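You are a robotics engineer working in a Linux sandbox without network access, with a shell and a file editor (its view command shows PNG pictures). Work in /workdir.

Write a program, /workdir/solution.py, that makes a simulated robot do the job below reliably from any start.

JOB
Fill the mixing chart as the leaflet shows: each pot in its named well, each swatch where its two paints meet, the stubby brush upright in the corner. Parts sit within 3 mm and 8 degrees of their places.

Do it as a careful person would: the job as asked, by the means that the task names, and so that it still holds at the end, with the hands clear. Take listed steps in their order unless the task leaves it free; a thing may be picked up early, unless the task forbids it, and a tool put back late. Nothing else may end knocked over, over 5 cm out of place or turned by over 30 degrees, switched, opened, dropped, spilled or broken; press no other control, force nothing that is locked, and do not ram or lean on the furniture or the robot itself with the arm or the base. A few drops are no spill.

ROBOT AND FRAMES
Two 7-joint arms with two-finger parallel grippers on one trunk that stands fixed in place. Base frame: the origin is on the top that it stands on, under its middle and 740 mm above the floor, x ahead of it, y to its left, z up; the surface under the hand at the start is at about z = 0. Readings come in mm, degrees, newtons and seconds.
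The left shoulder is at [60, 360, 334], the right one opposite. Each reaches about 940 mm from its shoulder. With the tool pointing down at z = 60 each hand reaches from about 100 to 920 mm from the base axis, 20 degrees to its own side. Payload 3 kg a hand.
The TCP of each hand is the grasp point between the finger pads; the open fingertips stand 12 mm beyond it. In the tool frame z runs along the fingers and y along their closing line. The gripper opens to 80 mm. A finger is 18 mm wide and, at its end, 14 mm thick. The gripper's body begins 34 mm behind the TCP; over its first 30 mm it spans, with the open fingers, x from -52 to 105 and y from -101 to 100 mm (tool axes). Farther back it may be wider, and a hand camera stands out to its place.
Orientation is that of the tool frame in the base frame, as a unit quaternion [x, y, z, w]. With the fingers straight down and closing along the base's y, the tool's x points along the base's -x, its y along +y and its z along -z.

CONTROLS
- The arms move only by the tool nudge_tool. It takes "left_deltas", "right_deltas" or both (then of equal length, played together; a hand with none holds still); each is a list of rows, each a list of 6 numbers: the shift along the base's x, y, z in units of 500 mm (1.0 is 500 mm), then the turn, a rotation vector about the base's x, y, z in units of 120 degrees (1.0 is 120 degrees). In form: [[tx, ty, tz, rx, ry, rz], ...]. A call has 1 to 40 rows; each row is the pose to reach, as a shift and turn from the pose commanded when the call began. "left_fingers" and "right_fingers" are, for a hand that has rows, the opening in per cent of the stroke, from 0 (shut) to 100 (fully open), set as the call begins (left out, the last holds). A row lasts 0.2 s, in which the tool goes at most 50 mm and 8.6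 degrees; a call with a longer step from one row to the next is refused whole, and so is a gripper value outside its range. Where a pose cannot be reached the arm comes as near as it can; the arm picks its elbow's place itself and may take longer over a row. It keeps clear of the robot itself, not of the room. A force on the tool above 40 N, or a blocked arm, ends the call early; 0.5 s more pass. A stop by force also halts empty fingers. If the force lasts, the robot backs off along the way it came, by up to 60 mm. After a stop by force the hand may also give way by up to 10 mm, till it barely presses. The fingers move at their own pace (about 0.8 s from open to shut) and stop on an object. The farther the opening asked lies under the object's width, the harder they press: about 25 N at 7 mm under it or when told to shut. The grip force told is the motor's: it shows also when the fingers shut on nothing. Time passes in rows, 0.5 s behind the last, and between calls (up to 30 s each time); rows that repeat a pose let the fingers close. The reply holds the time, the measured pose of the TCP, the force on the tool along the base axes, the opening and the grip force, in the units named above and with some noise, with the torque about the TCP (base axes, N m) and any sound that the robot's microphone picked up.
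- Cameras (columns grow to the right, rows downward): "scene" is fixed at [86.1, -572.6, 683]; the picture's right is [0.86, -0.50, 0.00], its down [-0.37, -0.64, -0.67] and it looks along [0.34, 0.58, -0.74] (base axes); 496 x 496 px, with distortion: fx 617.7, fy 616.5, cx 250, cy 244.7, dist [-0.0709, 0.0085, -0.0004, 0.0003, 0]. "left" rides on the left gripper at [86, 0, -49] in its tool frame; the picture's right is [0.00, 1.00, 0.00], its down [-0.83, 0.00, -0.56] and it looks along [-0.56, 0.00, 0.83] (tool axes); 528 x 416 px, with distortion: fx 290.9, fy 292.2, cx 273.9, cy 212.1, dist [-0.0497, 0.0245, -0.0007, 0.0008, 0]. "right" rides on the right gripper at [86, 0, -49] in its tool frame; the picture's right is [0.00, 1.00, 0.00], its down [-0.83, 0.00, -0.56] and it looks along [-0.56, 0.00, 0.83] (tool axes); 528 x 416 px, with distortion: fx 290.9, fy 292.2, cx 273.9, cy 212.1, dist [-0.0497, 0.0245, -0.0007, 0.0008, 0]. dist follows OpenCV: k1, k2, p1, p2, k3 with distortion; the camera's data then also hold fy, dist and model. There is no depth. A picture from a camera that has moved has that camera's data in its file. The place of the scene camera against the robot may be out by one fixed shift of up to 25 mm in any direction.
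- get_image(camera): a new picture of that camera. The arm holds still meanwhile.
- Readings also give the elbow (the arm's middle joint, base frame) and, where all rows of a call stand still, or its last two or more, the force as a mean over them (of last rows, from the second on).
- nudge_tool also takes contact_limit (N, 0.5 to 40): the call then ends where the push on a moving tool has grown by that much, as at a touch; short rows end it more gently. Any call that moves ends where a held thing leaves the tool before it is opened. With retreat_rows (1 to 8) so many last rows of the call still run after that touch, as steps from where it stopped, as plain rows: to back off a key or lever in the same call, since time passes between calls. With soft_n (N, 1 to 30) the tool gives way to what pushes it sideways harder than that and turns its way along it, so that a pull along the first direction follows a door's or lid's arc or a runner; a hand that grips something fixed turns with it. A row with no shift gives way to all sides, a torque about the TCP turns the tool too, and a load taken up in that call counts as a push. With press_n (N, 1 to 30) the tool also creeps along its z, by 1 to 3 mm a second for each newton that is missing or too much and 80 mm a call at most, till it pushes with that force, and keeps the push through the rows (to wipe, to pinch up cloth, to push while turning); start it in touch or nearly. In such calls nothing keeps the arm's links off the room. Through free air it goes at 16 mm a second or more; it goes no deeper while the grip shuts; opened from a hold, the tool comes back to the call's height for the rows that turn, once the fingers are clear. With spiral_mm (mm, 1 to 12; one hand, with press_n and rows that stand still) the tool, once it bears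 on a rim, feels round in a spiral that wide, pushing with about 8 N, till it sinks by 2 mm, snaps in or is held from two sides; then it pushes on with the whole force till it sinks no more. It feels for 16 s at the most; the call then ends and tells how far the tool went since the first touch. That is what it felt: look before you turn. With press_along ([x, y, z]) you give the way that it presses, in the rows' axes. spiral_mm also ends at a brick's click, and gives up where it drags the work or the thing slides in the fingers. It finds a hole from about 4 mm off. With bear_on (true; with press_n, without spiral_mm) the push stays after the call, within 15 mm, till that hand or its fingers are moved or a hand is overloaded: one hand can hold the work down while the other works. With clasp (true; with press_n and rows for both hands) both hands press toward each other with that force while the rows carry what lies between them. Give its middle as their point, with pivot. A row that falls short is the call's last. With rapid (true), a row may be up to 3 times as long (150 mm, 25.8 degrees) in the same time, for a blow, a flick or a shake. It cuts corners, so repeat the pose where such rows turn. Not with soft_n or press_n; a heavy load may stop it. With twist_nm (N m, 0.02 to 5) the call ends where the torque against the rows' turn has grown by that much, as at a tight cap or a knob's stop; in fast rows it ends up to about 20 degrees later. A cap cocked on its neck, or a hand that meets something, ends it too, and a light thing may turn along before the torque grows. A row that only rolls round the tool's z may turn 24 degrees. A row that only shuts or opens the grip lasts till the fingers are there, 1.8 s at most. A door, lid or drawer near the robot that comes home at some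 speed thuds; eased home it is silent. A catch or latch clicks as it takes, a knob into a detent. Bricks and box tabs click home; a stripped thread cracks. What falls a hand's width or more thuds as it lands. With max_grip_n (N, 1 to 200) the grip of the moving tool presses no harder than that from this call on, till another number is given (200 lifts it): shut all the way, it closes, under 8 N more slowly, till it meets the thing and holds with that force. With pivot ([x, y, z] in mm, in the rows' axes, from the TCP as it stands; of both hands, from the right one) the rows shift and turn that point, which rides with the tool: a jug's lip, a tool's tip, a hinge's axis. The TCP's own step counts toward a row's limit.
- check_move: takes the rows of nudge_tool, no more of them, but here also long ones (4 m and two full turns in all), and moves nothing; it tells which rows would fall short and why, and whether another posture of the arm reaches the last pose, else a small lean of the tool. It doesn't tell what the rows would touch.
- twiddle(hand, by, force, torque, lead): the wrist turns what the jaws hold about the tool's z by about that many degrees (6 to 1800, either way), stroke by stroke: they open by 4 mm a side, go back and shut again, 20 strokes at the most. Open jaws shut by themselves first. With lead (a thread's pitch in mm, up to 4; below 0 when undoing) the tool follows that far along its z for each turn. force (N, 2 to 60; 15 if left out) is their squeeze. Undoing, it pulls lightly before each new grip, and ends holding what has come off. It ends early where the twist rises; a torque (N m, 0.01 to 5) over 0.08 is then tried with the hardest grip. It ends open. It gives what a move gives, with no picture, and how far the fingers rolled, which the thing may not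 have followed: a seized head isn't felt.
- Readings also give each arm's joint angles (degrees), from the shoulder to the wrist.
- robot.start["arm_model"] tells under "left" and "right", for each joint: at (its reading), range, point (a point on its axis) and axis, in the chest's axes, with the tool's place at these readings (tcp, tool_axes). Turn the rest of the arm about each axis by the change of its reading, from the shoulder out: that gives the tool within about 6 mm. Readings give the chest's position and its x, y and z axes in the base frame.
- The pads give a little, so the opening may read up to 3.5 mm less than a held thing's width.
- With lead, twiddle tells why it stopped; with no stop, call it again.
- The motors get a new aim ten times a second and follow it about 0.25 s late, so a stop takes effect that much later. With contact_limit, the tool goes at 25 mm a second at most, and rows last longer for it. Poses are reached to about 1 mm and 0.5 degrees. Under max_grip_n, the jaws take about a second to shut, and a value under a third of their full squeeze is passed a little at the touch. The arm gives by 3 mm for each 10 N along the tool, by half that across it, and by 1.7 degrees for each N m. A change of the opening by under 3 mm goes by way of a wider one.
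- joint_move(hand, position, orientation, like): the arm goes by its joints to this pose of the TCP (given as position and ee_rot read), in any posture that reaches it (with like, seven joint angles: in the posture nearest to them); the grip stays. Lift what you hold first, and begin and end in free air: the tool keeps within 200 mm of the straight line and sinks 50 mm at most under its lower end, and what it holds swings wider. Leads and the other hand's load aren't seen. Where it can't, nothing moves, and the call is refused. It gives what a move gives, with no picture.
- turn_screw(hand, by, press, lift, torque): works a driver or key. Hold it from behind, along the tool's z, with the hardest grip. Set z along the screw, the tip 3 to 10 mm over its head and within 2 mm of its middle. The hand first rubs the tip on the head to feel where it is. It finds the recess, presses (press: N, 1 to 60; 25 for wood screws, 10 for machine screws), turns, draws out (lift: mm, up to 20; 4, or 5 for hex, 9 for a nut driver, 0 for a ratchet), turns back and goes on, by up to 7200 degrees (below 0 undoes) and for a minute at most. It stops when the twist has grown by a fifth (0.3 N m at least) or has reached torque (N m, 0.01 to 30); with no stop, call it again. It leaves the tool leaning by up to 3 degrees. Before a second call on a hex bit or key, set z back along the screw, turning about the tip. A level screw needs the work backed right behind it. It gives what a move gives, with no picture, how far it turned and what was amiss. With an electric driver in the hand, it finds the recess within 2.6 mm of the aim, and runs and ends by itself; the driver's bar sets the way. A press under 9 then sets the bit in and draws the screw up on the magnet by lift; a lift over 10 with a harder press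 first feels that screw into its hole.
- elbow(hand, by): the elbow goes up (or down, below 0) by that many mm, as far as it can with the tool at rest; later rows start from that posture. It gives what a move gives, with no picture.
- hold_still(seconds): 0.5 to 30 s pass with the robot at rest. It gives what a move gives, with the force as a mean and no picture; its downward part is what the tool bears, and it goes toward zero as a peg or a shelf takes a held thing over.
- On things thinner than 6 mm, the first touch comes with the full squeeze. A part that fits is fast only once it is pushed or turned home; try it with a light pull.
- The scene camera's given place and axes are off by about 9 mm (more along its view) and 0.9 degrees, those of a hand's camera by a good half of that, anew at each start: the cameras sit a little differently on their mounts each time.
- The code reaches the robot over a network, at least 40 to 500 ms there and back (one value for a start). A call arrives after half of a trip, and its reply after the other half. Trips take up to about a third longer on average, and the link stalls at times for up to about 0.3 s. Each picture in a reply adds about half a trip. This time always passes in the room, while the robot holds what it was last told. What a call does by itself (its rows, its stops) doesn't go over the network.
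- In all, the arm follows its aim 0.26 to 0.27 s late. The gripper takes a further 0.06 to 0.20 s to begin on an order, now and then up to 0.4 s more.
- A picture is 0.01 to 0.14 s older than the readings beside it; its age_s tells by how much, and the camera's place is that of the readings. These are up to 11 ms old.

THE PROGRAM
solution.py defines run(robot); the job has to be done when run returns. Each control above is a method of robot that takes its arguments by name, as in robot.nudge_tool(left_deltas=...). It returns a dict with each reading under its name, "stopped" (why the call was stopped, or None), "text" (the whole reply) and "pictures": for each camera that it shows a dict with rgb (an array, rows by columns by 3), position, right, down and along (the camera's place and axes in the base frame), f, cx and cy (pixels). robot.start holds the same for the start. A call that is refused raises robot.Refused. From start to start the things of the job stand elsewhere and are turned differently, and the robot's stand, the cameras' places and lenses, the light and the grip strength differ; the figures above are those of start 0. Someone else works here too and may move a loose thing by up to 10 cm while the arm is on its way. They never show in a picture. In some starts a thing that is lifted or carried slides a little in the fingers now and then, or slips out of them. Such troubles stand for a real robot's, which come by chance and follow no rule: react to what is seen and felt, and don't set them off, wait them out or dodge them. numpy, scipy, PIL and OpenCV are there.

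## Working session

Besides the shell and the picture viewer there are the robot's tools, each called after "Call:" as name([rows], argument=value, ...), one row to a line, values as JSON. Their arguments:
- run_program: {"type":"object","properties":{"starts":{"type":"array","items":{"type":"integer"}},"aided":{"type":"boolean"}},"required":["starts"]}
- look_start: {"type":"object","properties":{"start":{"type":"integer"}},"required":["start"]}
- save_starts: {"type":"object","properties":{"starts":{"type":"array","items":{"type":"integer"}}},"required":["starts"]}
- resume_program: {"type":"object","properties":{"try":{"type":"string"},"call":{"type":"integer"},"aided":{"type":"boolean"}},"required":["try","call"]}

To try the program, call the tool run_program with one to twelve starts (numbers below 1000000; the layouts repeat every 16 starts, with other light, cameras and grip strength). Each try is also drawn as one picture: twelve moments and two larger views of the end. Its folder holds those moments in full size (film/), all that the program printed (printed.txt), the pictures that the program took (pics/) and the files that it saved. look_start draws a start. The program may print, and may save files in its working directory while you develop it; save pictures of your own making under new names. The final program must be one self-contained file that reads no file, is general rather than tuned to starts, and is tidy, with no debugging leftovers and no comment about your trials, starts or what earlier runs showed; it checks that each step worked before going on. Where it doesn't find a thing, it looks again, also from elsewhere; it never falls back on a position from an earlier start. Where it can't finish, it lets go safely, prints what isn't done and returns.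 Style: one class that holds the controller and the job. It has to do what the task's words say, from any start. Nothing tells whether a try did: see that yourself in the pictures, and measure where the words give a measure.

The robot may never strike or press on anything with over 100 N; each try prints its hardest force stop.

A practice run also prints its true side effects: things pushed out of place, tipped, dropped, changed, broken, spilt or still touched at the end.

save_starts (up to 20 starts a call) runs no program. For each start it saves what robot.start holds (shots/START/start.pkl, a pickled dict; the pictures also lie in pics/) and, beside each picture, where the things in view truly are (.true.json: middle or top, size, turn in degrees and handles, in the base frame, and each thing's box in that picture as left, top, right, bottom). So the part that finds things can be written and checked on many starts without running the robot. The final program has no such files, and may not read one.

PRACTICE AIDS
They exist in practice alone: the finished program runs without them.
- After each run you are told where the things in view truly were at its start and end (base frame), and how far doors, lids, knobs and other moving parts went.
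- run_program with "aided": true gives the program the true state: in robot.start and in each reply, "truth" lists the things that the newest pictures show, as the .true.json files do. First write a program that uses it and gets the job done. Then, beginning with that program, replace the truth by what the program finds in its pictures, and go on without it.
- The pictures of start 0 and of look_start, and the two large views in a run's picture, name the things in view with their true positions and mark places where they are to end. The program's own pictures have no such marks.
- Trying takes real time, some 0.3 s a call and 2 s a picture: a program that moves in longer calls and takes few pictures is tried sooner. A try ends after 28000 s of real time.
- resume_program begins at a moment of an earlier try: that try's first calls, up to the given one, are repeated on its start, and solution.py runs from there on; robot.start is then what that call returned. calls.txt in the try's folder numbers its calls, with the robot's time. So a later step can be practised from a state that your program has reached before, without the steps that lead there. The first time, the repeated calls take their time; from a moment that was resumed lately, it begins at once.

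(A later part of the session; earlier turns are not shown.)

```bash
cd /workdir && cat build.sh && cat src/z_debug.py && cat dev/x_leaf.py && ls && ls dev keep
```

```text
#!/bin/bash
cd /workdir/src; cat [a-y]_*.py z_${1:-debug}.py $2 > ../solution.py; python3 -m py_compile ../solution.py && wc -l ../solution.py
import pickle, time, traceback, copy
np.set_printoptions(precision=2, suppress=True, linewidth=200)
def _d(T):
    return '%s y%.0f t%.0f' % (T[:3, 3].round(1), np.degrees(np.arctan2(-T[0, 1], T[1, 1])), np.degrees(np.arctan2(T[2, 0], -T[2, 2])))
class Debug(MixingChart):
    def __init__(self, robot):
        self.f = open('log.txt', 'w'); self.n = 0; self.t0 = time.time(); self.shots = []; self.events = []; self.pecks = 0; self.sup = None
        super().__init__(robot)
    def log(self, *a):
        print('%4d %6.1f %5.0f' % (self.n, self.state['t'], time.time() - self.t0), *a, file=self.f, flush=True)
    def report(self, t):
        self.log('TROUBLE', t, traceback.format_exc() if isinstance(t, ValueError) else ''); self.events.append('%d:%s' % (self.n, str(t).replace('the ', '').replace(' swatch', '')[:34]))
    def call(self, control, **a):
        self.n += 1; h = self.active or 'left'; held = self.load and self.load.name
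        try: r = super().call(control, **a)
        except self.robot.Refused as e:
            extra = ''
            if control == 'joint_move':
                q = np.array([a['like']]); T = self.forward(h, q)[0]
                extra = (_d(T[0]), q.round(), 'arm', self.arm_room(h, q).round(), 'hand', self.hand_room(T, self.hand_spheres(self.state[h + '_width']), self.fixtures()[3:] + self.other_arm(h)).round())
            self.log('REFUSED', control, h, extra or a, e); raise
        except RuntimeError:
            self.log('SLIP', control, held, _d(self.tool(h)), self.state['stopped']); raise
        if control == 'joint_move':
            q = self.joints(h)[None]
            self.log('  jm', h, _d(self.tool(h)), 'err', norm(self.tool(h)[:3, 3] - a['position']).round(1), 'dq', abs(self.joints(h) - a['like']).max().round(0), self.joints(h).round(), 'w', self.state[h + '_width'], 'arm', self.arm_room(h, q).round(), r or '')
        if r and 'as much as was asked' not in r: self.log('STOP', control, r, self.state[h + '_contact_force'], _d(self.tool(h)))
        if any(w in self.state['text'] for w in ('sound', 'thud', 'click', 'heard')): self.log('SOUND', [l for l in self.state['text'].split('\n') if any(w in l for w in ('sound', 'thud', 'click', 'heard'))])
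        return r
    def slide(self, goal, *a, **k):
        hand = self.active; q = self.joints(hand); r = super().slide(goal, *a, **k)
        self.log('  sl', goal[:3, 3].round(1), 'err', between(goal, self.tool(hand)), k.get('contact_limit', ''), 'F', self.state[hand + '_contact_force'], 'dq', abs(self.joints(hand) - q).max().round(0), 'w', self.state[hand + '_width'], (r or '')[:18])
        if k.get('contact_limit') == 3.5:
            self.pecks += 1; self.log('  peck', ((self.frames[self.load.name] - self._slot)[:3, 3] @ level_axes(goal)), np.array(self.state[hand + '_contact_force']) @ level_axes(goal))
        return r
    def insert(self, slot):
        self._slot = slot; p = self.pecks; r = super().insert(slot); T = self.tool(self.active)
        self.log('INSERT', self.load.name, self.active, r, self.pecks - p, (self.frames[self.load.name] - slot)[:3, 3] @ level_axes(T), _d(T)); return r
    def set_fingers(self, width):
        super().set_fingers(width); hand = self.active; self.log('  fingers', round(width, 1), self.state[hand + '_width'], self.state[hand + '_grip_force'], 'F', self.state[hand + '_contact_force'])
    def develop(self, hand, picture):
        if hasattr(self, 'load'):
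            self.n += 1
            self.shots.append(copy.deepcopy(dict(n=self.n, hand=hand, pic={k: v for k, v in picture.items() if k != 'rgb'}, state={k: v for k, v in self.state.items() if k not in ('pictures', 'truth')},
                 **{k: getattr(self, k) for k in ('fix', 'board', 'leaflet', 'walls', 'table_edge', 'frames', 'lost', 'load', 'active', 'shunned', 'biases', 'aim', 'way_out', 'margin')})))
            self.log('  look', hand, len(self.shots) - 1)
        return super().develop(hand, picture)
    def calibrate(self, s, reach):
        r = super().calibrate(s, reach); self.log('CAL', r, len(s), self.board[:3, 3], bearing(self.board[:3, 0]).round(2), [between(pose(), f) for f in self.fix.values()]); return r
    def measure_room(self, *a):
        super().measure_room(*a); self.log('ROOM', np.round(self.walls), round(self.table_edge), self.leaflet[:3, 3].round())
    def scan(self, *a, **k):
        old = set(self.frames)
        if len(old) == len(PARTS): return
        super().scan(*a, **k)
        self.log('SCAN', a[2:], k, {n: (self.frames[n][:3, 3].round().tolist(), self.frames[n][2, 2].round(2).item()) for n in self.frames if n not in old}, 'missing', [n for n in PARTS if n not in self.frames])
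    def plan(self, name, *a, **k):
        p = super().plan(name, *a, **k)
        self.log('PLAN', name, self.frames[name][:3, 3].round(), self.frames[name][2, :3], p and (p.hand, _d(p.tool), int(p.opening), 'final' if p.final else 'layover', p.aside)); return p
    def refine(self, *a):
        r = super().refine(*a); self.ref = r; return r
    def track(self, name, views, least):
        old = self.frames[name]; seated = self.seated(name); super().track(name, views, least)
        self.log('TRACK' if least > .26 else '  track', name, 'seated' if seated else 'loose', 'ok' if name in self.frames else 'LOST', between(old, self.ref[0]), 'sup %.2f' % self.ref[1])
    def sort_names(self, views):
        old = dict(self.frames); super().sort_names(views)
        ch = [n for n in old if old[n] is not self.frames.get(n)]
        self.log('NAMES', ch)
        if ch: self.events.append('renamed %s' % ch)
    def fit(self, kind, start, *a, **k):
        r = super().fit(kind, start, *a, **k); self.sup = round(r[1], 2); self.fits = getattr(self, 'fits', [])[-3:] + [r]
        return r
    def follow_board(self, views):
        old = self.board
        try: return super().follow_board(views)
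        finally: self.log('BOARD', between(old, self.board)[[0, 1, 5]], self.sup, 'dz %.2f' % (self.fits[-1][0][2, 3] - BOARD[2]))
    def gauge(self, view):
        old = self.frames[self.load.name]; A = np.kron(np.eye(2), level_axes(self.tool(view.hand))); r = super().gauge(view)
        new = self.frames[self.load.name]
        self.log('GAUGE', self.load.name, 'SLID' if r else 'ok' if self.load.sure else 'UNSURE', (between(old, new) @ A).round(1), '%.2f' % self.support(PARTS[self.load.name][0], new[None], [view], [])[0].item())
        if r or not self.load.sure: self.events.append('%d:%s' % (self.n, 'slid' if r else 'unsure'))
        return r
    def pick(self, plan):
        if self.n > 1500: raise SystemError('too many calls')
        super().pick(plan)
        if not self.load.sure: self.events.append('%d:rough' % self.n)
    def seek(self, name, *a):
        self.log('SEEK', name); self.events.append('seek ' + name.replace(' swatch', '')); return super().seek(name, *a)
def run(robot):
    J = Debug(robot)
    try: J.run()
    except Exception: J.log(traceback.format_exc()); print('CRASH', traceback.format_exc()[-300:])
    pickle.dump(J.shots, open('shots.pkl', 'wb'))
    import resource; print('calls', J.n, 'real', round(time.time() - J.t0), 'MB', resource.getrusage(0).ru_maxrss >> 10, 'pecks', J.pecks, J.events[:14])
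def _leaf(self, view, slack):
    f = MixingChart.spot_leaflet(self, view, slack)
    print(view.hand, view.frame[:3, 3].round(), None if f is None else between(pose(roll=60, yaw=-90), f).round(), self.sup)
    return None
Debug.spot_leaflet = _leaf
Debug.finish = lambda self: self.active and self.park(self.active)
__pycache__
build.sh
dev
keep
mont.py
pics
runs
shots
solution.py
src
start0
dev:
__pycache__
ba.py
base.py
cal.pkl
cal0.pkl
cal_ring.py
cal_swatch.py
data.py
ed.py
ends.py
final_v9.py
kin.py
measure.py
mosaic.py
room.pkl
src_v1
src_v2
src_v3
src_v4
src_v5
src_v6
src_v6a
src_v7
src_v8
src_v9
t_cal.py
t_gauge.py
t_leaf.py
t_plan.py
t_scan.py
t_wall.py
vt.py
world0.pkl
world1.pkl
world10.pkl
world11.pkl
world12.pkl
world13.pkl
world14.pkl
world15.pkl
world2.pkl
world3.pkl
world4.pkl
world5.pkl
world6.pkl
world7.pkl
world8.pkl
world9.pkl
x_leaf.py
z.py

keep:
024_start144
028_start199
```

```bash
cd /workdir && cat src/a_head.py src/b_init.py src/c_vision.py
```

```text
"""Fills the paint mixing chart with two arms, guided by the cameras on the hands.

Lengths are in mm and angles in degrees. A frame is a 4 x 4 pose, in the base frame unless its name says otherwise.
"""
from itertools import product
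from types import SimpleNamespace as Record

import cv2
import numpy as np
from numpy.linalg import inv, norm
from scipy.optimize import least_squares, linear_sum_assignment
from scipy.sparse.csgraph import dijkstra
from scipy.spatial.transform import Rotation

HANDS = {"left": 1, "right": -1}
UP = np.array([0.0, 0.0, 1.0])
DOWN = np.diag([-1.0, 1.0, -1.0, 1.0])
STROKE, HOVER = 80.0, 50.0
VERGE = 40.0  # How far a wall may stand behind the line at which the table is seen to end.
BATCH = 100  # Frames traced at once, which bounds the memory used.

# The chart's frame lies in the middle of its top, with x to the reader's right and y away from the reader.
BOARD = np.array([320.0, 228.0, 22.0])
DEPTH, PLAY = 8.0, 1.15
COLUMNS, ROWS, CORNER = (-62, 0, 62, 124), (18, -32, -82), (-125, 70)

# The leaflet's frame lies in the middle of its lower edge. Its panels form a cross of two rectangles (middle, size).
LEAFLET, LEAN, LEDGE = (420.0, 300.0), 30.0, 6.0
PANELS = (((0, 137.5, 0), (134, 262)), ((0, 137.5, 0), (402, 88)))

# A part's frame lies in its middle, with z up. A swatch is drawn by rectangles (height, what they lack of its size),
# a round part by rings (height, radius, whether an edge shows there).
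SIZE = {"swatch": np.array([44.0, 22.0, 20.0]), "pot": np.array([30.0, 30.0, 35.0]),
        "brush": np.array([20.0, 20.0, 80.0])}
RECTANGLES = ((0.4, 1.0), (5.4, 0.15), (19.8, 0.3))
RINGS = {"pot": ((1.8, 14.6, 1), (26.6, 15.1, 1), (34.1, 15.05, 1), (34.6, 13.4, 1)),
         "brush": ((1.3, 10.0, 1), (32, 9.9, 0), (45.8, 8.6, 1), (61.8, 8.65, 1), (80, 9.05, 1))}
GRIP_HEIGHT = {"swatch": 22.5, "pot": 26.0, "brush": 53.0}

# Rounds of ever more awkward grasps: the fingers' tilts, skews, shifts and gaps, how far short of a full hold they
# stop, and the cost that ends the search.
SKEWS = (0, -8, 8, -16, 16, -28, 28)
GRASPS = (((0,), (0,), (0,), (16,), 0, 90),
          ((-15, 0, 15, 28), (0,), (0,), (16, 10), 0, 90),
          ((-28, 40, 48, 54), (0,), (0,), (16,), 0, 300),
          ((0, -20, 20, 40, 48, 54, 60), SKEWS, (0, -9, 9), (10,), 0, np.inf),
          ((-35, -32, 0, 54, 57), SKEWS, (0, -9, 9), (10,), 7, 0))

# The leaflet's steps: kind, place on the chart, and colour in linear light against the table's.
PARTS = {
    "yellow pot": ("pot", (COLUMNS[0], CORNER[1]), (4.4, 2.35, 0.01)),
    "magenta pot": ("pot", (COLUMNS[1], CORNER[1]), (3.6, 0.1, 1.15)),
    "green pot": ("pot", (COLUMNS[2], CORNER[1]), (0.01, 0.92, 0.26)),
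    "black pot": ("pot", (COLUMNS[3], CORNER[1]), (0.02, 0.02, 0.02)),
    "white pot": ("pot", (CORNER[0], ROWS[0]), (3.9, 3.8, 3.6)),
    "blue pot": ("pot", (CORNER[0], ROWS[1]), (0.01, 0.48, 2.9)),
    "red pot": ("pot", (CORNER[0], ROWS[2]), (3.8, 0.06, 0.01)),
    "cream swatch": ("swatch", (COLUMNS[0], ROWS[0]), (3.7, 2.95, 1.25)),
    "pale pink swatch": ("swatch", (COLUMNS[1], ROWS[0]), (3.75, 1.75, 2.35)),
    "mint swatch": ("swatch", (COLUMNS[2], ROWS[0]), (1.07, 2.6, 1.67)),
    "grey swatch": ("swatch", (COLUMNS[3], ROWS[0]), (0.95, 0.96, 1.03)),
    "leaf green swatch": ("swatch", (COLUMNS[0], ROWS[1]), (0.24, 1.4, 0.03)),
    "violet swatch": ("swatch", (COLUMNS[1], ROWS[1]), (0.63, 0.12, 1.62)),
    "teal swatch": ("swatch", (COLUMNS[2], ROWS[1]), (0.01, 1.16, 1.3)),
    "navy swatch": ("swatch", (COLUMNS[3], ROWS[1]), (0.02, 0.1, 0.6)),
    "orange swatch": ("swatch", (COLUMNS[0], ROWS[2]), (3.8, 0.8, 0.02)),
    "crimson swatch": ("swatch", (COLUMNS[1], ROWS[2]), (2.9, 0.03, 0.25)),
    "brown swatch": ("swatch", (COLUMNS[2], ROWS[2]), (1.07, 0.36, 0.02)),
    "maroon swatch": ("swatch", (COLUMNS[3], ROWS[2]), (0.52, 0.01, 0.04)),
    "brush": ("brush", CORNER, (2.4, 1.15, 0.08)),
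}
PAINT, WOOD, LID, STEEL, BRISTLE = (np.nan,) * 3, (1.7, 0.95, 0.3), (3.3, 3.2, 2.9), (1.1, 1.1, 1.1), (2.2, 1.45, 0.45)


def pose(place=(0, 0, 0), yaw=0, pitch=0, roll=0):
    """Frames from places and angles; arrays give a stack of them."""
    angles = np.stack(np.broadcast_arrays(yaw, pitch, roll), -1)
    frame = np.tile(np.eye(4), np.broadcast_shapes(np.shape(place)[:-1], angles.shape[:-1]) + (1, 1))
    frame[..., :3, :3] = Rotation.from_euler("ZYX", angles, degrees=True).as_matrix()
    frame[..., :3, 3] = place
    return frame


def apply(frame, points):
    return np.asarray(points, float) @ np.swapaxes(frame[..., :3, :3], -1, -2) + frame[..., None, :3, 3]


def moved(frame, step):
    """The frame shifted by step[:3] and turned about its own origin by the rotation vector step[3:]."""
    result = frame.copy()
    result[:3, :3] = Rotation.from_rotvec(step[3:], degrees=True).as_matrix() @ frame[:3, :3]
    result[:3, 3] += step[:3]
    return result


def between(start, end):
    """The step that moves one frame into the other."""
    turn = Rotation.from_matrix(end[..., :3, :3] @ np.swapaxes(start[..., :3, :3], -1, -2))
    return np.concatenate([end[..., :3, 3] - start[..., :3, 3], turn.as_rotvec(degrees=True)], -1)


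def raised(frame, height):
    return pose(UP * height) @ frame


def level_axes(tool):
    """Level axes across and along the fingers' closing line, and the upright."""
    across = unit(np.cross(UP, tool[:3, 1]))
    return np.c_[across, np.cross(UP, across), UP]


def bearing(vector):
    return np.degrees(np.arctan2(vector[1], vector[0]))


def unit(vectors):
    return vectors / (norm(vectors, axis=-1, keepdims=True) + 1e-12)


def grid(*axes):
    return np.stack(np.meshgrid(*axes, indexing="ij"), -1).reshape(-1, len(axes)).astype(float)


def span(reach, step):
    return np.arange(-reach, reach + step / 2, step)


def solid(frame, size, radius=0.0, pad=0.0):
    """A box whose upright edges are rounded by radius, to be kept clear of by pad."""
    return Record(frame=frame, half=np.asarray(size, float) / 2, radius=radius, pad=pad)


def block(low, high, **shape):
    return solid(pose(np.add(low, high) / 2), np.subtract(high, low), **shape)


class MixingChart:
    """Sees the table, plans the arms' moves and fills the chart in the leaflet's order."""

    def __init__(self, robot):
        self.robot = robot
        self.troubles = (RuntimeError, ValueError, robot.Refused)
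        self.state = dict(robot.start)
        self.models = {hand: {key: np.array(value, float) for key, value in robot.start["arm_model"][hand].items()}
                       for hand in HANDS}
        self.shapes, self.skins = self.draw_shapes(), self.draw_skins()
        self.fix = {hand: pose() for hand in HANDS}
        self.camera = inv(self.tool("right")) @ self.develop("right", robot.start["pictures"]["right"]).mount
        self.board = self.leaflet = None
        self.walls, self.table_edge, self.margin = [680.0, 540.0], -700.0, 25.0
        self.frames, self.lost, self.shunned, self.biases = {}, {}, [], {}
        self.active = self.load = self.aim = self.way_out = None

    # ---- Pictures and edge models ----

    @staticmethod
    def draw_shapes():
        """Edge samples of each shape: point, tangent and the normals of the two faces that meet there."""
        axes = np.eye(3)

        def rectangle(middle, size, gap, face=None):
            rows = []
            for i, side in product((0, 1), (-1, 1)):
                count = round(size[1 - i] / gap)
                for share in (np.arange(count) + 0.5) / count - 0.5:
                    point = middle + axes[i] * side * size[i] / 2 + axes[1 - i] * share * size[1 - i]
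                    rows.append((point, axes[1 - i], axes[i] * side, axes[i] * side if face is None else face))
            return rows

        def circle(middle, radius, gap, face=None):
            turns = np.linspace(0, 2 * np.pi, round(2 * np.pi * radius / gap), endpoint=False)
            outs = np.c_[np.cos(turns), np.sin(turns), 0 * turns]
            return [(middle + radius * out, np.cross(UP, out), out, out if face is None else face) for out in outs]

        size = SIZE["swatch"]
        shapes = {"swatch": [], "pot": [], "brush": [], "board": rectangle(0 * UP, BOARD, 12)}
        for (height, lack), face in zip(RECTANGLES, (-UP, None, UP)):
            shapes["swatch"] += rectangle(UP * (height - size[2] / 2), size - lack, 3.6, face)
        for x, y, z in product((-1, 1), (-1, 1), (-0.3, 0, 0.3, 0.6)):
            shapes["swatch"].append(((size - 0.15) / 2 * (x, y, z), UP, axes[0] * x, axes[1] * y))
        for kind, rings in RINGS.items():
            for height, radius, sharp in rings:
                face = -UP if height < 3 else UP if height > SIZE[kind][2] - 2 else None
                shapes[kind] += circle(UP * (height - SIZE[kind][2] / 2), radius, 3.2, face) * sharp
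        for kind, place, _ in PARTS.values():
            middle, hole = np.array([*place, 0.0]), SIZE[kind] + PLAY
            shapes["board"] += circle(middle, hole[0] / 2, 5) if kind in RINGS else rectangle(middle, hole, 6)
        shapes["leaflet"] = rectangle(axes[1] * LEAFLET[1] / 2, LEAFLET, 8)
        for middle, size in PANELS:
            shapes["leaflet"] += rectangle(np.array(middle), size, 8)
        shapes["wall"] = [(axes[0] * x, axes[0], UP, UP) for x in span(400, 10)]
        shapes = {kind: np.array(rows).transpose(1, 0, 2) for kind, rows in shapes.items()}
        shapes["board"][2:] = shapes["leaflet"][2:] = UP
        shapes["pot"][2:, shapes["pot"][0, :, 2] == shapes["pot"][0, :, 2].max()] = UP
        return shapes

    @staticmethod
    def draw_skins():
        """Surface samples of each part: point, normal and colour."""
        size, skins = SIZE["swatch"], {"swatch": [], "pot": [], "brush": []}
        for x, y in grid((-0.3, 0, 0.3), (-0.25, 0, 0.25)):
            for kind, top, bottom in (("swatch", PAINT, WOOD), ("pot", PAINT, PAINT), ("brush", BRISTLE, PAINT)):
                skins[kind] += [(SIZE[kind] * (x, y, 0.5), UP, top), (SIZE[kind] * (x, y, -0.5), -UP, bottom)]
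        for out, share in product(pose(yaw=np.arange(4) * 90)[:, :3, 0], (-0.3, 0, 0.3)):
            for height, colour in ((2.7, WOOD), (10, PAINT), (16, PAINT)):
                point = size * (out / 2 + np.cross(UP, out) * share - UP / 2) + UP * height
                skins["swatch"].append((point, out, colour))
        bands = {"pot": {6: PAINT, 13: PAINT, 21: PAINT, 31: LID},
                 "brush": {8: PAINT, 22: PAINT, 37: PAINT, 54: STEEL, 67: BRISTLE, 74: BRISTLE}}
        for kind, out in product(bands, pose(yaw=np.arange(12) * 30)[:, :3, 0]):
            for height, colour in bands[kind].items():
                skins[kind].append((SIZE[kind] * (out * 0.48 - UP / 2) + UP * height, out, colour))
        return {kind: np.array(rows).transpose(1, 0, 2) for kind, rows in skins.items()}

    def outline(self, kind, frames, eye):
        """For a stack of frames: the shape's edge points, their tangents, and which of them face the eye."""
        points, tangents, one, other = self.shapes[kind]
        eyes = apply(inv(frames), [eye])
        sight = unit(eyes - points)
        facing = np.maximum((sight * one).sum(-1), (sight * other).sum(-1)) > 0.1
        points, tangents = (np.broadcast_to(a, sight.shape) for a in (points, tangents))
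        if kind in RINGS:
            heights, sides = grid(np.arange(2, SIZE[kind][2], 3.2), (-1, 1)).T
            radii, away = np.interp(heights, *np.transpose(RINGS[kind])[:2]), norm(eyes[..., :2], axis=-1)
            turns = np.arctan2(eyes[..., 1], eyes[..., 0]) + sides * np.arccos(np.minimum(radii / away, 1))
            limb = np.stack([radii * np.cos(turns), radii * np.sin(turns),
                             0 * turns + heights - SIZE[kind][2] / 2], -1)
            points, tangents = np.hstack([points, limb]), np.hstack([tangents, 0 * limb + UP])
            facing = np.hstack([facing, away > radii + 0.2 * abs(eyes[..., 2])])
        return apply(frames, points), tangents @ frames[:, :3, :3].transpose(0, 2, 1), facing

    def develop(self, hand, picture):
        """A picture as a view: undistorted, in linear light, with the camera's frame and the fingers before it."""
        lens = np.array([[picture["f"], 0, picture["cx"] - 0.5], [0, picture["fy"], picture["cy"] - 0.5], [0, 0, 1]])
        light = (picture["rgb"].astype(np.float32) / 255) ** 2.2
        maps = cv2.initUndistortRectifyMap(lens, np.array(picture["dist"]), None, lens, light.shape[1::-1], cv2.CV_32F)
        light = cv2.GaussianBlur(cv2.remap(light, *maps, cv2.INTER_CUBIC, borderMode=cv2.BORDER_REPLICATE), (0, 0), 0.6)
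        mount = pose(picture["position"])
        mount[:3, :3] = Rotation.from_matrix(np.c_[picture["right"], picture["down"], picture["along"]]).as_matrix()
        tool, width = self.tool(hand), self.state[hand + "_width"]
        fingers = [solid(tool @ pose((0, side * (width / 2 + out), z)), size) for side in (-1, 1)
                   for out, z, size in ((7, 1, (20, 15, 24)), (16, -22, (24, 26, 26)))]
        return Record(hand=hand, light=np.maximum(light, 0), lens=lens, mount=mount, frame=mount @ self.fix[hand],
                      fingers=fingers, dark=0.05 * float(np.median(light)), fields={})

    @staticmethod
    def project(view, points):
        rays = (points - view.frame[:3, 3]) @ view.frame[:3, :3] @ view.lens.T
        return rays[..., :2] / np.maximum(rays[..., 2:], 1.0)

    @staticmethod
    def sample(image, pixels):
        pixels = pixels.astype(np.float32)
        return cv2.remap(image, pixels[..., 0], pixels[..., 1], cv2.INTER_LINEAR)

    def visible(self, view, points, solids):
        """Which points lie within the picture with none of the solids or fingers in the line of sight."""
        flat, bodies, eye = points.reshape(-1, 3), [*solids, *view.fingers], view.frame[:3, 3]
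        frames, halves = np.array([body.frame for body in bodies]), np.array([body.half for body in bodies])
        eyes = ((eye - frames[:, None, :3, 3]) @ frames[:, :3, :3])[:, 0]

        def hidden(targets, which, slack):
            rays = frames[which, :3, :3].transpose(0, 2, 1) @ (targets - eye).T + 1e-9
            middle, half = -eyes[which, :, None] / rays, (halves[which, :, None] + slack) / abs(rays)
            enter, leave = (middle - half).max(1), (middle + half).min(1)
            return (enter < leave) & (enter < 0.998) & (leave > 0)

        centre = flat.mean(0, keepdims=True)
        near = hidden(centre, slice(None), norm(flat - centre, axis=1).max() + 1)[:, 0]
        (u, v), (height, width) = self.project(view, flat).T, view.light.shape[:2]
        shown = (u > 5) & (u < width - 6) & (v > 5) & (v < height - 6) & ~hidden(flat, near, 0).any(0)
        return shown.reshape(points.shape[:-1])

    def trace(self, view, kind, frames, solids):
        """The shape's edges in the picture: points, pixels, normals there, and which of them can be seen."""
        points, tangents, facing = self.outline(kind, frames, view.frame[:3, 3])
        pixels = self.project(view, points)
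        normals = unit((self.project(view, points + 0.1 * tangents) - pixels) @ [[0, 1], [-1, 0]])
        return points, pixels, normals, facing & self.visible(view, points, solids)

    @staticmethod
    def edge_field(view, scale):
        """Edge directions as vectors of double angle: 1 long on a clear edge, fading over about scale pixels."""
        if scale not in view.fields:
            image = cv2.GaussianBlur(np.log(view.light + view.dark), (0, 0), 0.3 * scale)
            down, right = np.array(np.gradient(image, axis=(0, 1))) * np.sqrt(scale)
            thin = cv2.Canny((1000 * right).astype(np.int16), (1000 * down).astype(np.int16), 35, 50, L2gradient=True)
            field = np.dstack([(right ** 2 - down ** 2).sum(-1), 2 * (right * down).sum(-1)])
            field *= (thin > 0)[..., None] / (norm(field, axis=-1, keepdims=True) + 0.08 ** 2)
            field = cv2.GaussianBlur(field.astype(np.float32), (0, 0), scale) * (2.8 * scale)
            view.fields[scale] = field / np.maximum(norm(field, axis=-1, keepdims=True), 1)
        return view.fields[scale]

    def support(self, kind, frames, views, solids, shifts=np.zeros((1, 3)), grain=1.0):
        """How well the views bear out each frame at each shift (0 to 1), and how many edge samples each one shows."""
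        total, count = np.zeros((len(frames), len(shifts))), np.zeros((len(frames), 1))
        middle = frames[:, :3, 3].mean(0)
        for view, first in product(views, range(0, len(frames), BATCH)):
            _, pixels, normals, shown = self.trace(view, kind, frames[first:first + BATCH], solids)
            offsets = (self.project(view, middle + shifts) - self.project(view, middle)).astype(np.float32)
            scale = grain * view.lens[0, 0] / norm(middle - view.frame[:3, 3])
            field = self.edge_field(view, max(1, round(2 * scale) / 2))
            doubled = np.stack([normals[..., 0] ** 2 - normals[..., 1] ** 2, 2 * normals.prod(-1)], -1)
            for i in np.flatnonzero(shown.any(1)):
                u, v = pixels[i, shown[i]].T.astype(np.float32)
                found = cv2.remap(field, offsets[:, :1] + u, offsets[:, 1:] + v, cv2.INTER_LINEAR)
                total[first + i] += found.reshape(len(shifts), -1) @ doubled[i, shown[i]].ravel().astype(np.float32)
            count[first:first + BATCH, 0] += shown.sum(1)
        return total / (count + 5), count

    def search(self, kind, frames, views, solids, shifts, grain=1.0):
        """The best supported of all the frames at all the shifts, and its support."""
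        scores, _ = self.support(kind, frames, views, solids, shifts, grain)
        i, j = np.unravel_index(scores.argmax(), scores.shape)
        return pose(shifts[j]) @ frames[i], scores[i, j]

    def match_edges(self, view, kind, frame, solids, reach):
        """Per edge sample: its point, pixels of offset per mm it moves, the offset to the edge seen, and a weight."""
        points, pixels, normals, shown = (a[0] for a in self.trace(view, kind, frame[None], solids))
        if not shown.any():
            return np.zeros((0, 3)), np.zeros((0, 3)), np.zeros(0), np.zeros(0)
        points, pixels, normals = points[shown], pixels[shown], normals[shown]
        reach = max(1.5, round(reach * view.lens[0, 0] / norm(frame[:3, 3] - view.frame[:3, 3])))
        steps = span(reach + 1, 0.5)
        light = self.sample(view.light, pixels[:, None] + steps[:, None] * normals[:, None])
        slope = norm((light[:, 2:] - light[:, :-2]) / (light.mean(1, keepdims=True) + view.dark), axis=-1)
        before, here, after = slope[:, :-2], slope[:, 1:-1], slope[:, 2:]
        peaks = (here >= before) & (here > after)
        merit = peaks * here / (here + 0.3) * np.exp(-(steps[2:-2] / reach) ** 2)
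        offsets = steps[2:-2] + 0.25 * (before - after) / np.minimum(before - 2 * here + after, -1e-9)
        best = np.arange(len(points)), merit.argmax(1)
        rates = np.c_[normals, -(normals * pixels).sum(1)] @ view.lens @ view.frame[:3, :3].T
        rates /= ((points - view.frame[:3, 3]) @ view.frame[:3, 2])[:, None]
        return points, rates, (peaks * offsets)[best], (peaks * here ** 2 / (here ** 2 + 0.1 ** 2))[best]

    @staticmethod
    def lever(points, rates, origin):
        """Pixels of offset for each part of a step about the origin."""
        return np.c_[rates, np.radians(np.cross(points - origin, rates))]

    @staticmethod
    def solve(rates, offsets, weights, prior, drift, width):
        """A robust least-squares step, drawn back by the prior toward where the fit began."""
        step = np.zeros(len(prior))
        for _ in range(4):
            weighted = rates.T * weights / (1 + ((offsets - rates @ step) / width) ** 2)
            step = np.linalg.solve(weighted @ rates + prior, weighted @ offsets - prior @ drift)
        return step

    def fit(self, kind, start, views, solids, spread=(9, 9, 0.01, 0.01, 0.01, 20), axes=np.eye(3)):
        """Fits a shape to the edges seen; spread says how free it is along and about the axes."""
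        turn = np.kron(np.eye(2), axes)
        prior, frame = turn @ np.diag(np.power(spread, -2.0)) @ turn.T, start
        for reach in (3, 2, 1.5, 1, 0.7, 0.7) if views else ():
            matches = [self.match_edges(view, kind, frame, solids, reach) for view in views]
            points, rates, offsets, weights = (np.concatenate(a) for a in zip(*matches))
            rates = self.lever(points, rates, frame[:3, 3])
            frame = moved(frame, self.solve(rates, offsets, weights, prior, between(start, frame), 0.7 * reach))
        return frame, self.support(kind, frame[None], views, solids)[0].item()

    def refine(self, kind, start, views, solids):
        """Fits a part; unless it lies flat on the table, its height and lean may change if that fits much better."""
        kept = free = self.fit(kind, start, views, solids)
        if 0.2 < kept[1] < 0.7 and (self.lowest(kind, start) > 5 or 0.01 < abs(start[2, 2]) < 0.9999):
            for _ in range(2):
                free = self.fit(kind, free[0], views, solids, (9, 9, 4, 10, 10, 20))
        floor = BOARD[2] - DEPTH if self.over_board(start[:3, 3]) else 0
        return free if free[1] > kept[1] + 0.08 and self.lowest(kind, free[0]) > floor - 2 else kept

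    def spot_board(self, view, near, reach, turn, solids=(), spread=(30, 30, 25, 2, 2, 10), least=0.5):
        """The board's frame as one view shows it, sought around a guess and at the heights allowed, or None."""
        frames, gap, fits = near @ pose(yaw=span(turn, 2)), min(4, reach / 8), []
        shifts = grid(span(reach, gap), span(reach, gap), 0)
        starts = [self.search("board", raised(frames, height), [view], solids, shifts, 0.75 * gap)[0]
                  for height in span(spread[2] // 5 * 5, 5)]
        for frame in (*starts, near):
            for _ in range(3):
                frame, support = self.fit("board", frame, [view], solids, spread)
            fits.append((support, frame))
        support, frame = max(fits, key=lambda entry: entry[0])
        return frame if support > least else None

    def calibrate(self, views, reach):
        """Finds the board and the error of each camera's mount from views of the board; tells whether they agree."""
        corners = grid((-1, 1), (-1, 1), 0) * BOARD / 3
        sightings = [(view, self.spot_board(view, self.board, reach, 2)) for view in views]
        eyes = [(view, apply(inv(view.frame) @ seen, corners)) for view, seen in sightings if seen is not None]

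        def unpack(x):
            fixes = {hand: moved(pose(), step) for hand, step in zip(HANDS, x[4:].reshape(2, 6))}
            return self.board @ pose(x[:3], x[3]), fixes

        def gaps(board, fixes):
            return [apply(view.mount @ fixes[view.hand], seen) - apply(board, corners) for view, seen in eyes]

        def misfit(x):
            return np.r_[np.ravel(gaps(*unpack(x))), x * np.r_[0, 0, 10, 0, np.tile(np.repeat([0.02, 0.2], 3), 2)]]

        self.board, self.fix = unpack(least_squares(misfit, np.zeros(16), loss="soft_l1", f_scale=0.3).x)
        self.correct(views)
        agreeing = [view.hand for (view, _), gap in zip(eyes, gaps(self.board, self.fix)) if abs(gap).max() < 1.5]
        return min(map(agreeing.count, HANDS)) >= 3

    def correct(self, views):
        for view in views:
            view.frame = view.mount @ self.fix[view.hand]
```

```bash
cd /workdir && cat src/d_world.py
```

```text
    # ---- What stands where ----

    def bounds(self):
        """How far ahead and to the left the arms may go: short of the table's ends, or as far as a part has got."""
        outlines = [apply(frame, self.shapes[PARTS[name][0]][0])[:, :2] - 2
                    for name, frame in {**self.lost, **self.frames}.items() if name in PARTS]
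        return np.vstack([np.subtract(self.walls, (self.margin, self.margin + 5)), *outlines]).max(0)

    def fixtures(self):
        """The room and the robot's own stand, with the leaflet and the board once they are found."""
        (back, side), (ahead, left) = np.add(self.walls, VERGE), self.bounds()
        solids = [block((-2000, -2000, -100), (2000, 2000, 0)),
                  block((back, -2000, 0), (3000, 2000, 2000), pad=back - ahead),
                  block((-2000, side, 0), (2000, 3000, 2000), pad=side - left),
                  block((-50, -50, 0), (50, 50, 90), radius=50, pad=4),
                  block((-100, -28, 85), (74, 28, 132), pad=4),
                  solid(pose((-55, 0, 475), pitch=-9), (36, 36, 720), radius=18, pad=10)]
        for y in (model["point"][0][1] for model in self.models.values()):
            solids += [block((-94, y - 96, 0), (134, y + 96, 28), radius=72, pad=2),
                       block((-80, y - 72, 0), (130, y + 72, 140), radius=70, pad=2),
                       block((-5, y - 65, 140), (125, y + 65, 400), radius=65, pad=2)]
        if self.leaflet is not None:
            solids.append(solid(self.leaflet @ pose((0, LEAFLET[1] / 2, -75)), (*LEAFLET, 150), pad=self.margin - 4))
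        else:
            solids.append(block((400, -2000, 0), (3000, 2000, 285)))
        if self.board is not None:
            solids.append(solid(raised(self.board, -BOARD[2] / 2), BOARD + (5, 5, 0)))
        return solids

    def solids(self, but=None):
        """The fixtures and all known parts except one."""
        return self.fixtures() + [self.body_of(name, frame) for name, frame in self.frames.items() if name != but]

    @staticmethod
    def body_of(name, frame):
        kind = PARTS[name][0]
        return solid(frame, SIZE[kind], SIZE[kind][0] / 2 * (kind in RINGS), pad=1.5)

    def slot(self, name, yaws=0):
        """The frame of a part that sits in its place."""
        kind, place, _ = PARTS[name]
        return self.board @ pose((*place, SIZE[kind][2] / 2 - DEPTH), yaws)

    def seated(self, name):
        if name not in self.frames:
            return False
        local, limit = inv(self.slot(name)) @ self.frames[name], np.cos(np.radians(5))
        square = PARTS[name][0] in RINGS or abs(local[0, 0]) > limit
        return norm(local[:3, 3]) < 2.5 and local[2, 2] > limit and square

    def vacant(self, name):
        """Whether no other part lies in or across a part's place."""
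        others = [self.body_of(other, frame) for other, frame in self.frames.items() if other != name]
        return self.distance(apply(self.slot(name), self.skins[PARTS[name][0]][0] * 0.9), others).min() > 0

    @staticmethod
    def lowest(kind, frames):
        """The height of a part's lowest point."""
        upward = abs(frames[..., 2, :3])
        if kind in RINGS:
            upward = upward * (0, 0, 1) + norm(upward[..., :2], axis=-1, keepdims=True) * (1, 0, 0)
        return frames[..., 2, 3] - upward @ SIZE[kind] / 2

    def settled(self, kind, frame):
        """The frame in which a part comes to rest on the table from there."""
        up = np.eye(3)[abs(frame[2, :3]).argmax()] if kind == "swatch" or abs(frame[2, 2]) > 0.7 else (1, 1, 0)
        turn = Rotation.align_vectors([UP], [frame[:3, :3] @ (frame[2, :3] * up)])[0].as_rotvec(degrees=True)
        frame = moved(frame, np.r_[0, 0, 0, turn])
        return raised(frame, -self.lowest(kind, frame))

    def over_board(self, points, border=0.0):
        return (abs(apply(inv(self.board), np.atleast_2d(points))[:, :2]) < BOARD[:2] / 2 + border).all(1)

    def move_board(self, seen):
        """Takes the board to be where it was seen, together with all that lies on it."""
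        board = pose((*seen[:2, 3], BOARD[2]), bearing(seen[:3, 0]))
        for name, frame in self.frames.items():
            if self.over_board(frame[:3, 3]):
                self.frames[name] = board @ inv(self.board) @ frame
        self.board = board

    def table_points(self, gap):
        back, side = np.add(self.walls, VERGE / 3)
        points = grid(np.arange(back, 10, -gap), np.arange(side, -700, -gap), 0)
        return points[points[:, 1] > self.table_edge]

    def tiles(self, near, reach):
        """Points around which a part may lie, on the table and on the board, the nearest first."""
        points = self.table_points(36)
        points = np.vstack([points[~self.over_board(points, -15)], points[self.over_board(points, 15)] + UP * BOARD[2]])
        distances = norm((points - near)[:, :2], axis=1)
        return points[np.argsort(distances)[:np.count_nonzero(distances < reach)]]

    def colour_costs(self, kind, frames, views, solids):
        """How ill each name's colours suit each frame, whatever the shade and the sheen; 0 is a perfect match."""
        names = [name for name in PARTS if PARTS[name][0] == kind]
        points, normals, colours = self.skins[kind]
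        colours = np.where(np.isnan(colours), np.array([PARTS[name][2] for name in names])[:, None], colours)
        shade, sheen = grid(span(2.5, 0.5), (0, 0.04, 0.1, 0.2, 0.35)).T
        total, count = np.zeros((len(names), len(frames))), np.full(len(frames), 1e-6)
        for view in views:
            table = self.table_points(25)
            table = table[self.visible(view, table + UP, solids)]
            table = table[np.argsort(norm(table - frames[0, :3, 3], axis=1))[:80]]
            if len(table) < 10:
                continue
            grey = np.median(self.sample(view.light, self.project(view, table[None]))[0], 0)
            for i, frame in enumerate(frames):
                spots, outs = apply(frame, points), normals @ frame[:3, :3].T
                facing = (unit(view.frame[:3, 3] - spots) * outs).sum(1)
                use = (facing > 0.3) & self.visible(view, spots, solids)
                if use.any():
                    seen = self.sample(view.light, self.project(view, spots[None, use]))[0] / grey
                    level = np.maximum(outs[use, 2:], 0)
                    gain = (0.4 + 0.6 * level) * np.exp(shade * (0.4 - 0.25 * level))
                    expected = colours[:, use, None] * gain[..., None] + sheen[:, None]
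                    misfit = (np.log((expected + 0.1) / (seen[:, None] + 0.1)) ** 2).sum(-1) / 0.15 ** 2
                    total[:, i] += np.log1p((misfit + 0.5 * shade ** 2 + 3 * sheen).min(-1)) @ facing[use]
                    count[i] += facing[use].sum()
        return dict(zip(names, (total + 9e-6) / count))

    def rests(self, kind, tumbled):
        """Stacks of ways a part can lie on the plane z = 0, flat or at any lean, as far as its outline tells."""
        if tumbled:
            step, rolls = {"swatch": (15, np.arange(0, 90, 15)), "pot": (15, 0), "brush": (7.5, 0)}[kind]
            stacks = [pose((0, 0, 0), *grid(np.arange(0, 360, step), np.arange(0, 91, step), rolls).T)]
        else:
            stacks = [pose(yaw=np.arange(0, 180, 10) if kind == "swatch" else [0]),
                      pose(yaw=np.arange(0, 180, 6 if kind == "brush" else 12), pitch=90)]
        return [pose(np.outer(-self.lowest(kind, frames), UP)) @ frames for frames in stacks]

    def identify(self, kind, frame, views, solids):
        """Fits a part near a frame, tells by its colours which way up it is, and rates how sure the find is."""
        frame, _ = self.refine(kind, frame, views, solids)
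        frames = frame @ pose(roll=np.arange(0, 360, 180 if kind in RINGS else 90))
        frames[:, 2, 3] += self.lowest(kind, frame) - self.lowest(kind, frames)
        costs = self.colour_costs(kind, frames, views, solids)
        least = np.min(list(costs.values()), 0)
        best = np.argmin(least + 0.25 * (frames[:, 2, 2] < 0.9))
        frame, support = self.refine(kind, frames[best], views, solids)
        return [Record(name=name, frame=frame, merit=support - 0.15 * cost[best] - 0.05 * (frame[2, 2] < 0.9))
                for name, cost in costs.items() if cost[best] < min(least[best] + 0.6, 3.2)]

    def views_of(self, point, views, solids, count):
        probes = point + grid((-12, 12), (-12, 12), 0)
        shown = [self.visible(view, probes, solids).mean() for view in views]
        order = np.argsort([norm(view.frame[:3, 3] - point) * (2 - share) for view, share in zip(views, shown)])
        return [views[i] for i in order if shown[i] > 0][:count]

    def clutter(self, tile, views):
        """How much outline that is neither known nor a straight line the views show around a point of the table."""
        solids = [solid(body.frame, 2 * body.half + 6) for body in self.solids()]
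        probes, amounts = tile + grid(span(30, 2), span(30, 2), 15), []
        for view in self.views_of(tile + UP * 20, views, self.fixtures(), 2):
            field = self.sample(self.edge_field(view, 1), self.project(view, probes[None]))[0]
            field *= self.visible(view, probes, solids)[:, None]
            amounts.append(norm(field, axis=1).mean() - norm(field.mean(0)))
        return max(amounts, default=0)

    def has_room(self, kind, frame):
        return self.distance(apply(frame, self.skins[kind][0] * 0.5) + 5 * UP, self.solids()[3:]).min() > 0

    def scan(self, views, tiles, least, tumbled=False):
        """Looks for the parts that are not known within the tiles, and takes finds of at least that merit."""
        finds, gap = [], 4 if tumbled else 3

        def accept(bar):
            for find in sorted(finds, key=lambda entry: -entry.merit):
                if find.merit > bar and find.name not in self.frames and self.has_room(PARTS[find.name][0], find.frame):
                    self.frames[find.name] = find.frame
                    self.lost.pop(find.name, None)

        for tile in tiles:
            wanted = sorted({PARTS[name][0] for name in PARTS if name not in self.frames})
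            if not wanted or self.clutter(tile, views) < 0.04:
                continue
            solids = self.solids()
            seen = self.views_of(tile + UP * 20, views, solids, 3)
            heights = 0 if tile[2] == 0 else (12, 6, 0, -4, -DEPTH) if tumbled else (0, -DEPTH)
            shifts = grid(span(21, gap), span(21, gap), heights)
            for kind, frames in ((kind, frames) for kind in wanted for frames in self.rests(kind, tumbled)):
                frame, support = self.search(kind, pose(tile) @ frames, seen[:2 + tumbled], solids, shifts, 0.57 * gap)
                if support > 0.3 and self.has_room(kind, frame):
                    finds += self.identify(kind, frame, seen, solids)
            accept(0.45)
        accept(least)

    def lose(self, name):
        self.lost[name] = self.frames.pop(name)

    def track(self, name, views, least):
        """Fits a part anew; it counts as lost if it isn't about where it was, or has left its place on the chart."""
        kind, old, solids, seated = PARTS[name][0], self.frames[name], self.solids(name), self.seated(name)
        turns = span(16, 4) if kind == "swatch" or old[2, 2] < 0.9 else [0]
        frames = pose(old[:3, 3], turns) @ pose(-old[:3, 3]) @ old
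        frame = old if seated else self.search(kind, frames, views, solids, grid(span(6, 1), span(6, 1), 0))[0]
        self.frames[name], support = self.refine(kind, frame, views, solids)
        if support < least or (seated and not self.seated(name)):
            self.lose(name)
        elif seated:
            self.frames[name] = old

    def review(self, views, needed=(), least=0.45):
        """Checks the needed parts, and all loose ones that the views show well."""
        for name, frame in list(self.frames.items()):
            near = [view for view in views if norm(view.frame[:3, 3] - frame[:3, 3]) < 300]
            if name in needed:
                self.track(name, views, least)
            elif not self.seated(name):
                if self.support(PARTS[name][0], frame[None], near, self.solids(name))[1] > 50:
                    self.track(name, near, 0.25)

    def sort_names(self, views):
        """Deals out the names of the known parts anew where their colours, taken together, clearly ask for it."""
        table = np.full((len(self.frames), len(PARTS)), 99.0)
        for row, (name, frame) in zip(table, self.frames.items()):
            solids = self.solids(name)
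            seen = self.views_of(frame[:3, 3] + UP * 20, views, solids, 3)
            for other, cost in self.colour_costs(PARTS[name][0], frame[None], seen, solids).items():
                row[list(PARTS).index(other)] = cost.item() - 0.5 * (other == name)
        self.frames = dict(zip((list(PARTS)[i] for i in linear_sum_assignment(table)[1]), self.frames.values()))

    @staticmethod
    def distance(points, solids):
        """From each point to the nearest of the solids, less its pad."""
        nearest = np.full(points.shape[:-1], np.inf)
        for body in solids:
            local = abs((points - body.frame[:3, 3]) @ body.frame[:3, :3]) - body.half
            x, y, z = local[..., 0] + body.radius, local[..., 1] + body.radius, local[..., 2]
            flat = np.hypot(np.maximum(x, 0), np.maximum(y, 0)) + np.minimum(np.maximum(x, y), 0) - body.radius
            gap = np.hypot(np.maximum(flat, 0), np.maximum(z, 0)) + np.minimum(np.maximum(flat, z), 0)
            nearest = np.minimum(nearest, gap - body.pad)
        return nearest

    def spot_leaflet(self, view, slack):
        """The leaflet's frame, sought behind the board, or None; the camera may be off by slack along its view."""
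        u, v, yaw = grid(span(168, 12), np.arange(120, 300, 9), span(12, 4)).T
        frames = raised(self.board, LEDGE - BOARD[2]) @ pose(np.c_[u, v, 0 * u], yaw, 0, 90 - LEAN)
        frame, _ = self.search("leaflet", frames, [view], [], np.zeros((1, 3)), grain=7)
        sight = unit(view.frame[:3, 3] - apply(frame, [(0, LEAFLET[1] / 2, 0)]))
        depth, yaw = grid(span(slack, 8), span(3, 1)).T
        frames = pose(frame[:3, 3] + np.outer(depth, sight), yaw) @ pose(-frame[:3, 3]) @ frame
        frame, _ = self.search("leaflet", frames, [view], [], grid(span(14, 2), span(14, 2), 0), grain=3)
        frame, support = self.fit("leaflet", frame, [view], [], (9, 9, 1 + slack / 16, 1, 1, 3))
        return frame if support > 0.45 else None

    def spot_line(self, views, frames):
        """The first of the frames at which a long straight edge runs along the table, or None."""
        solids = self.fixtures()[3:]
        support = self.support("wall", frames, views, solids, grain=3)[0][:, 0]
        found = np.flatnonzero(support > max(0.2, 0.6 * support.max()))
        return frames[found[0], :3, 3] if len(found) else None
```

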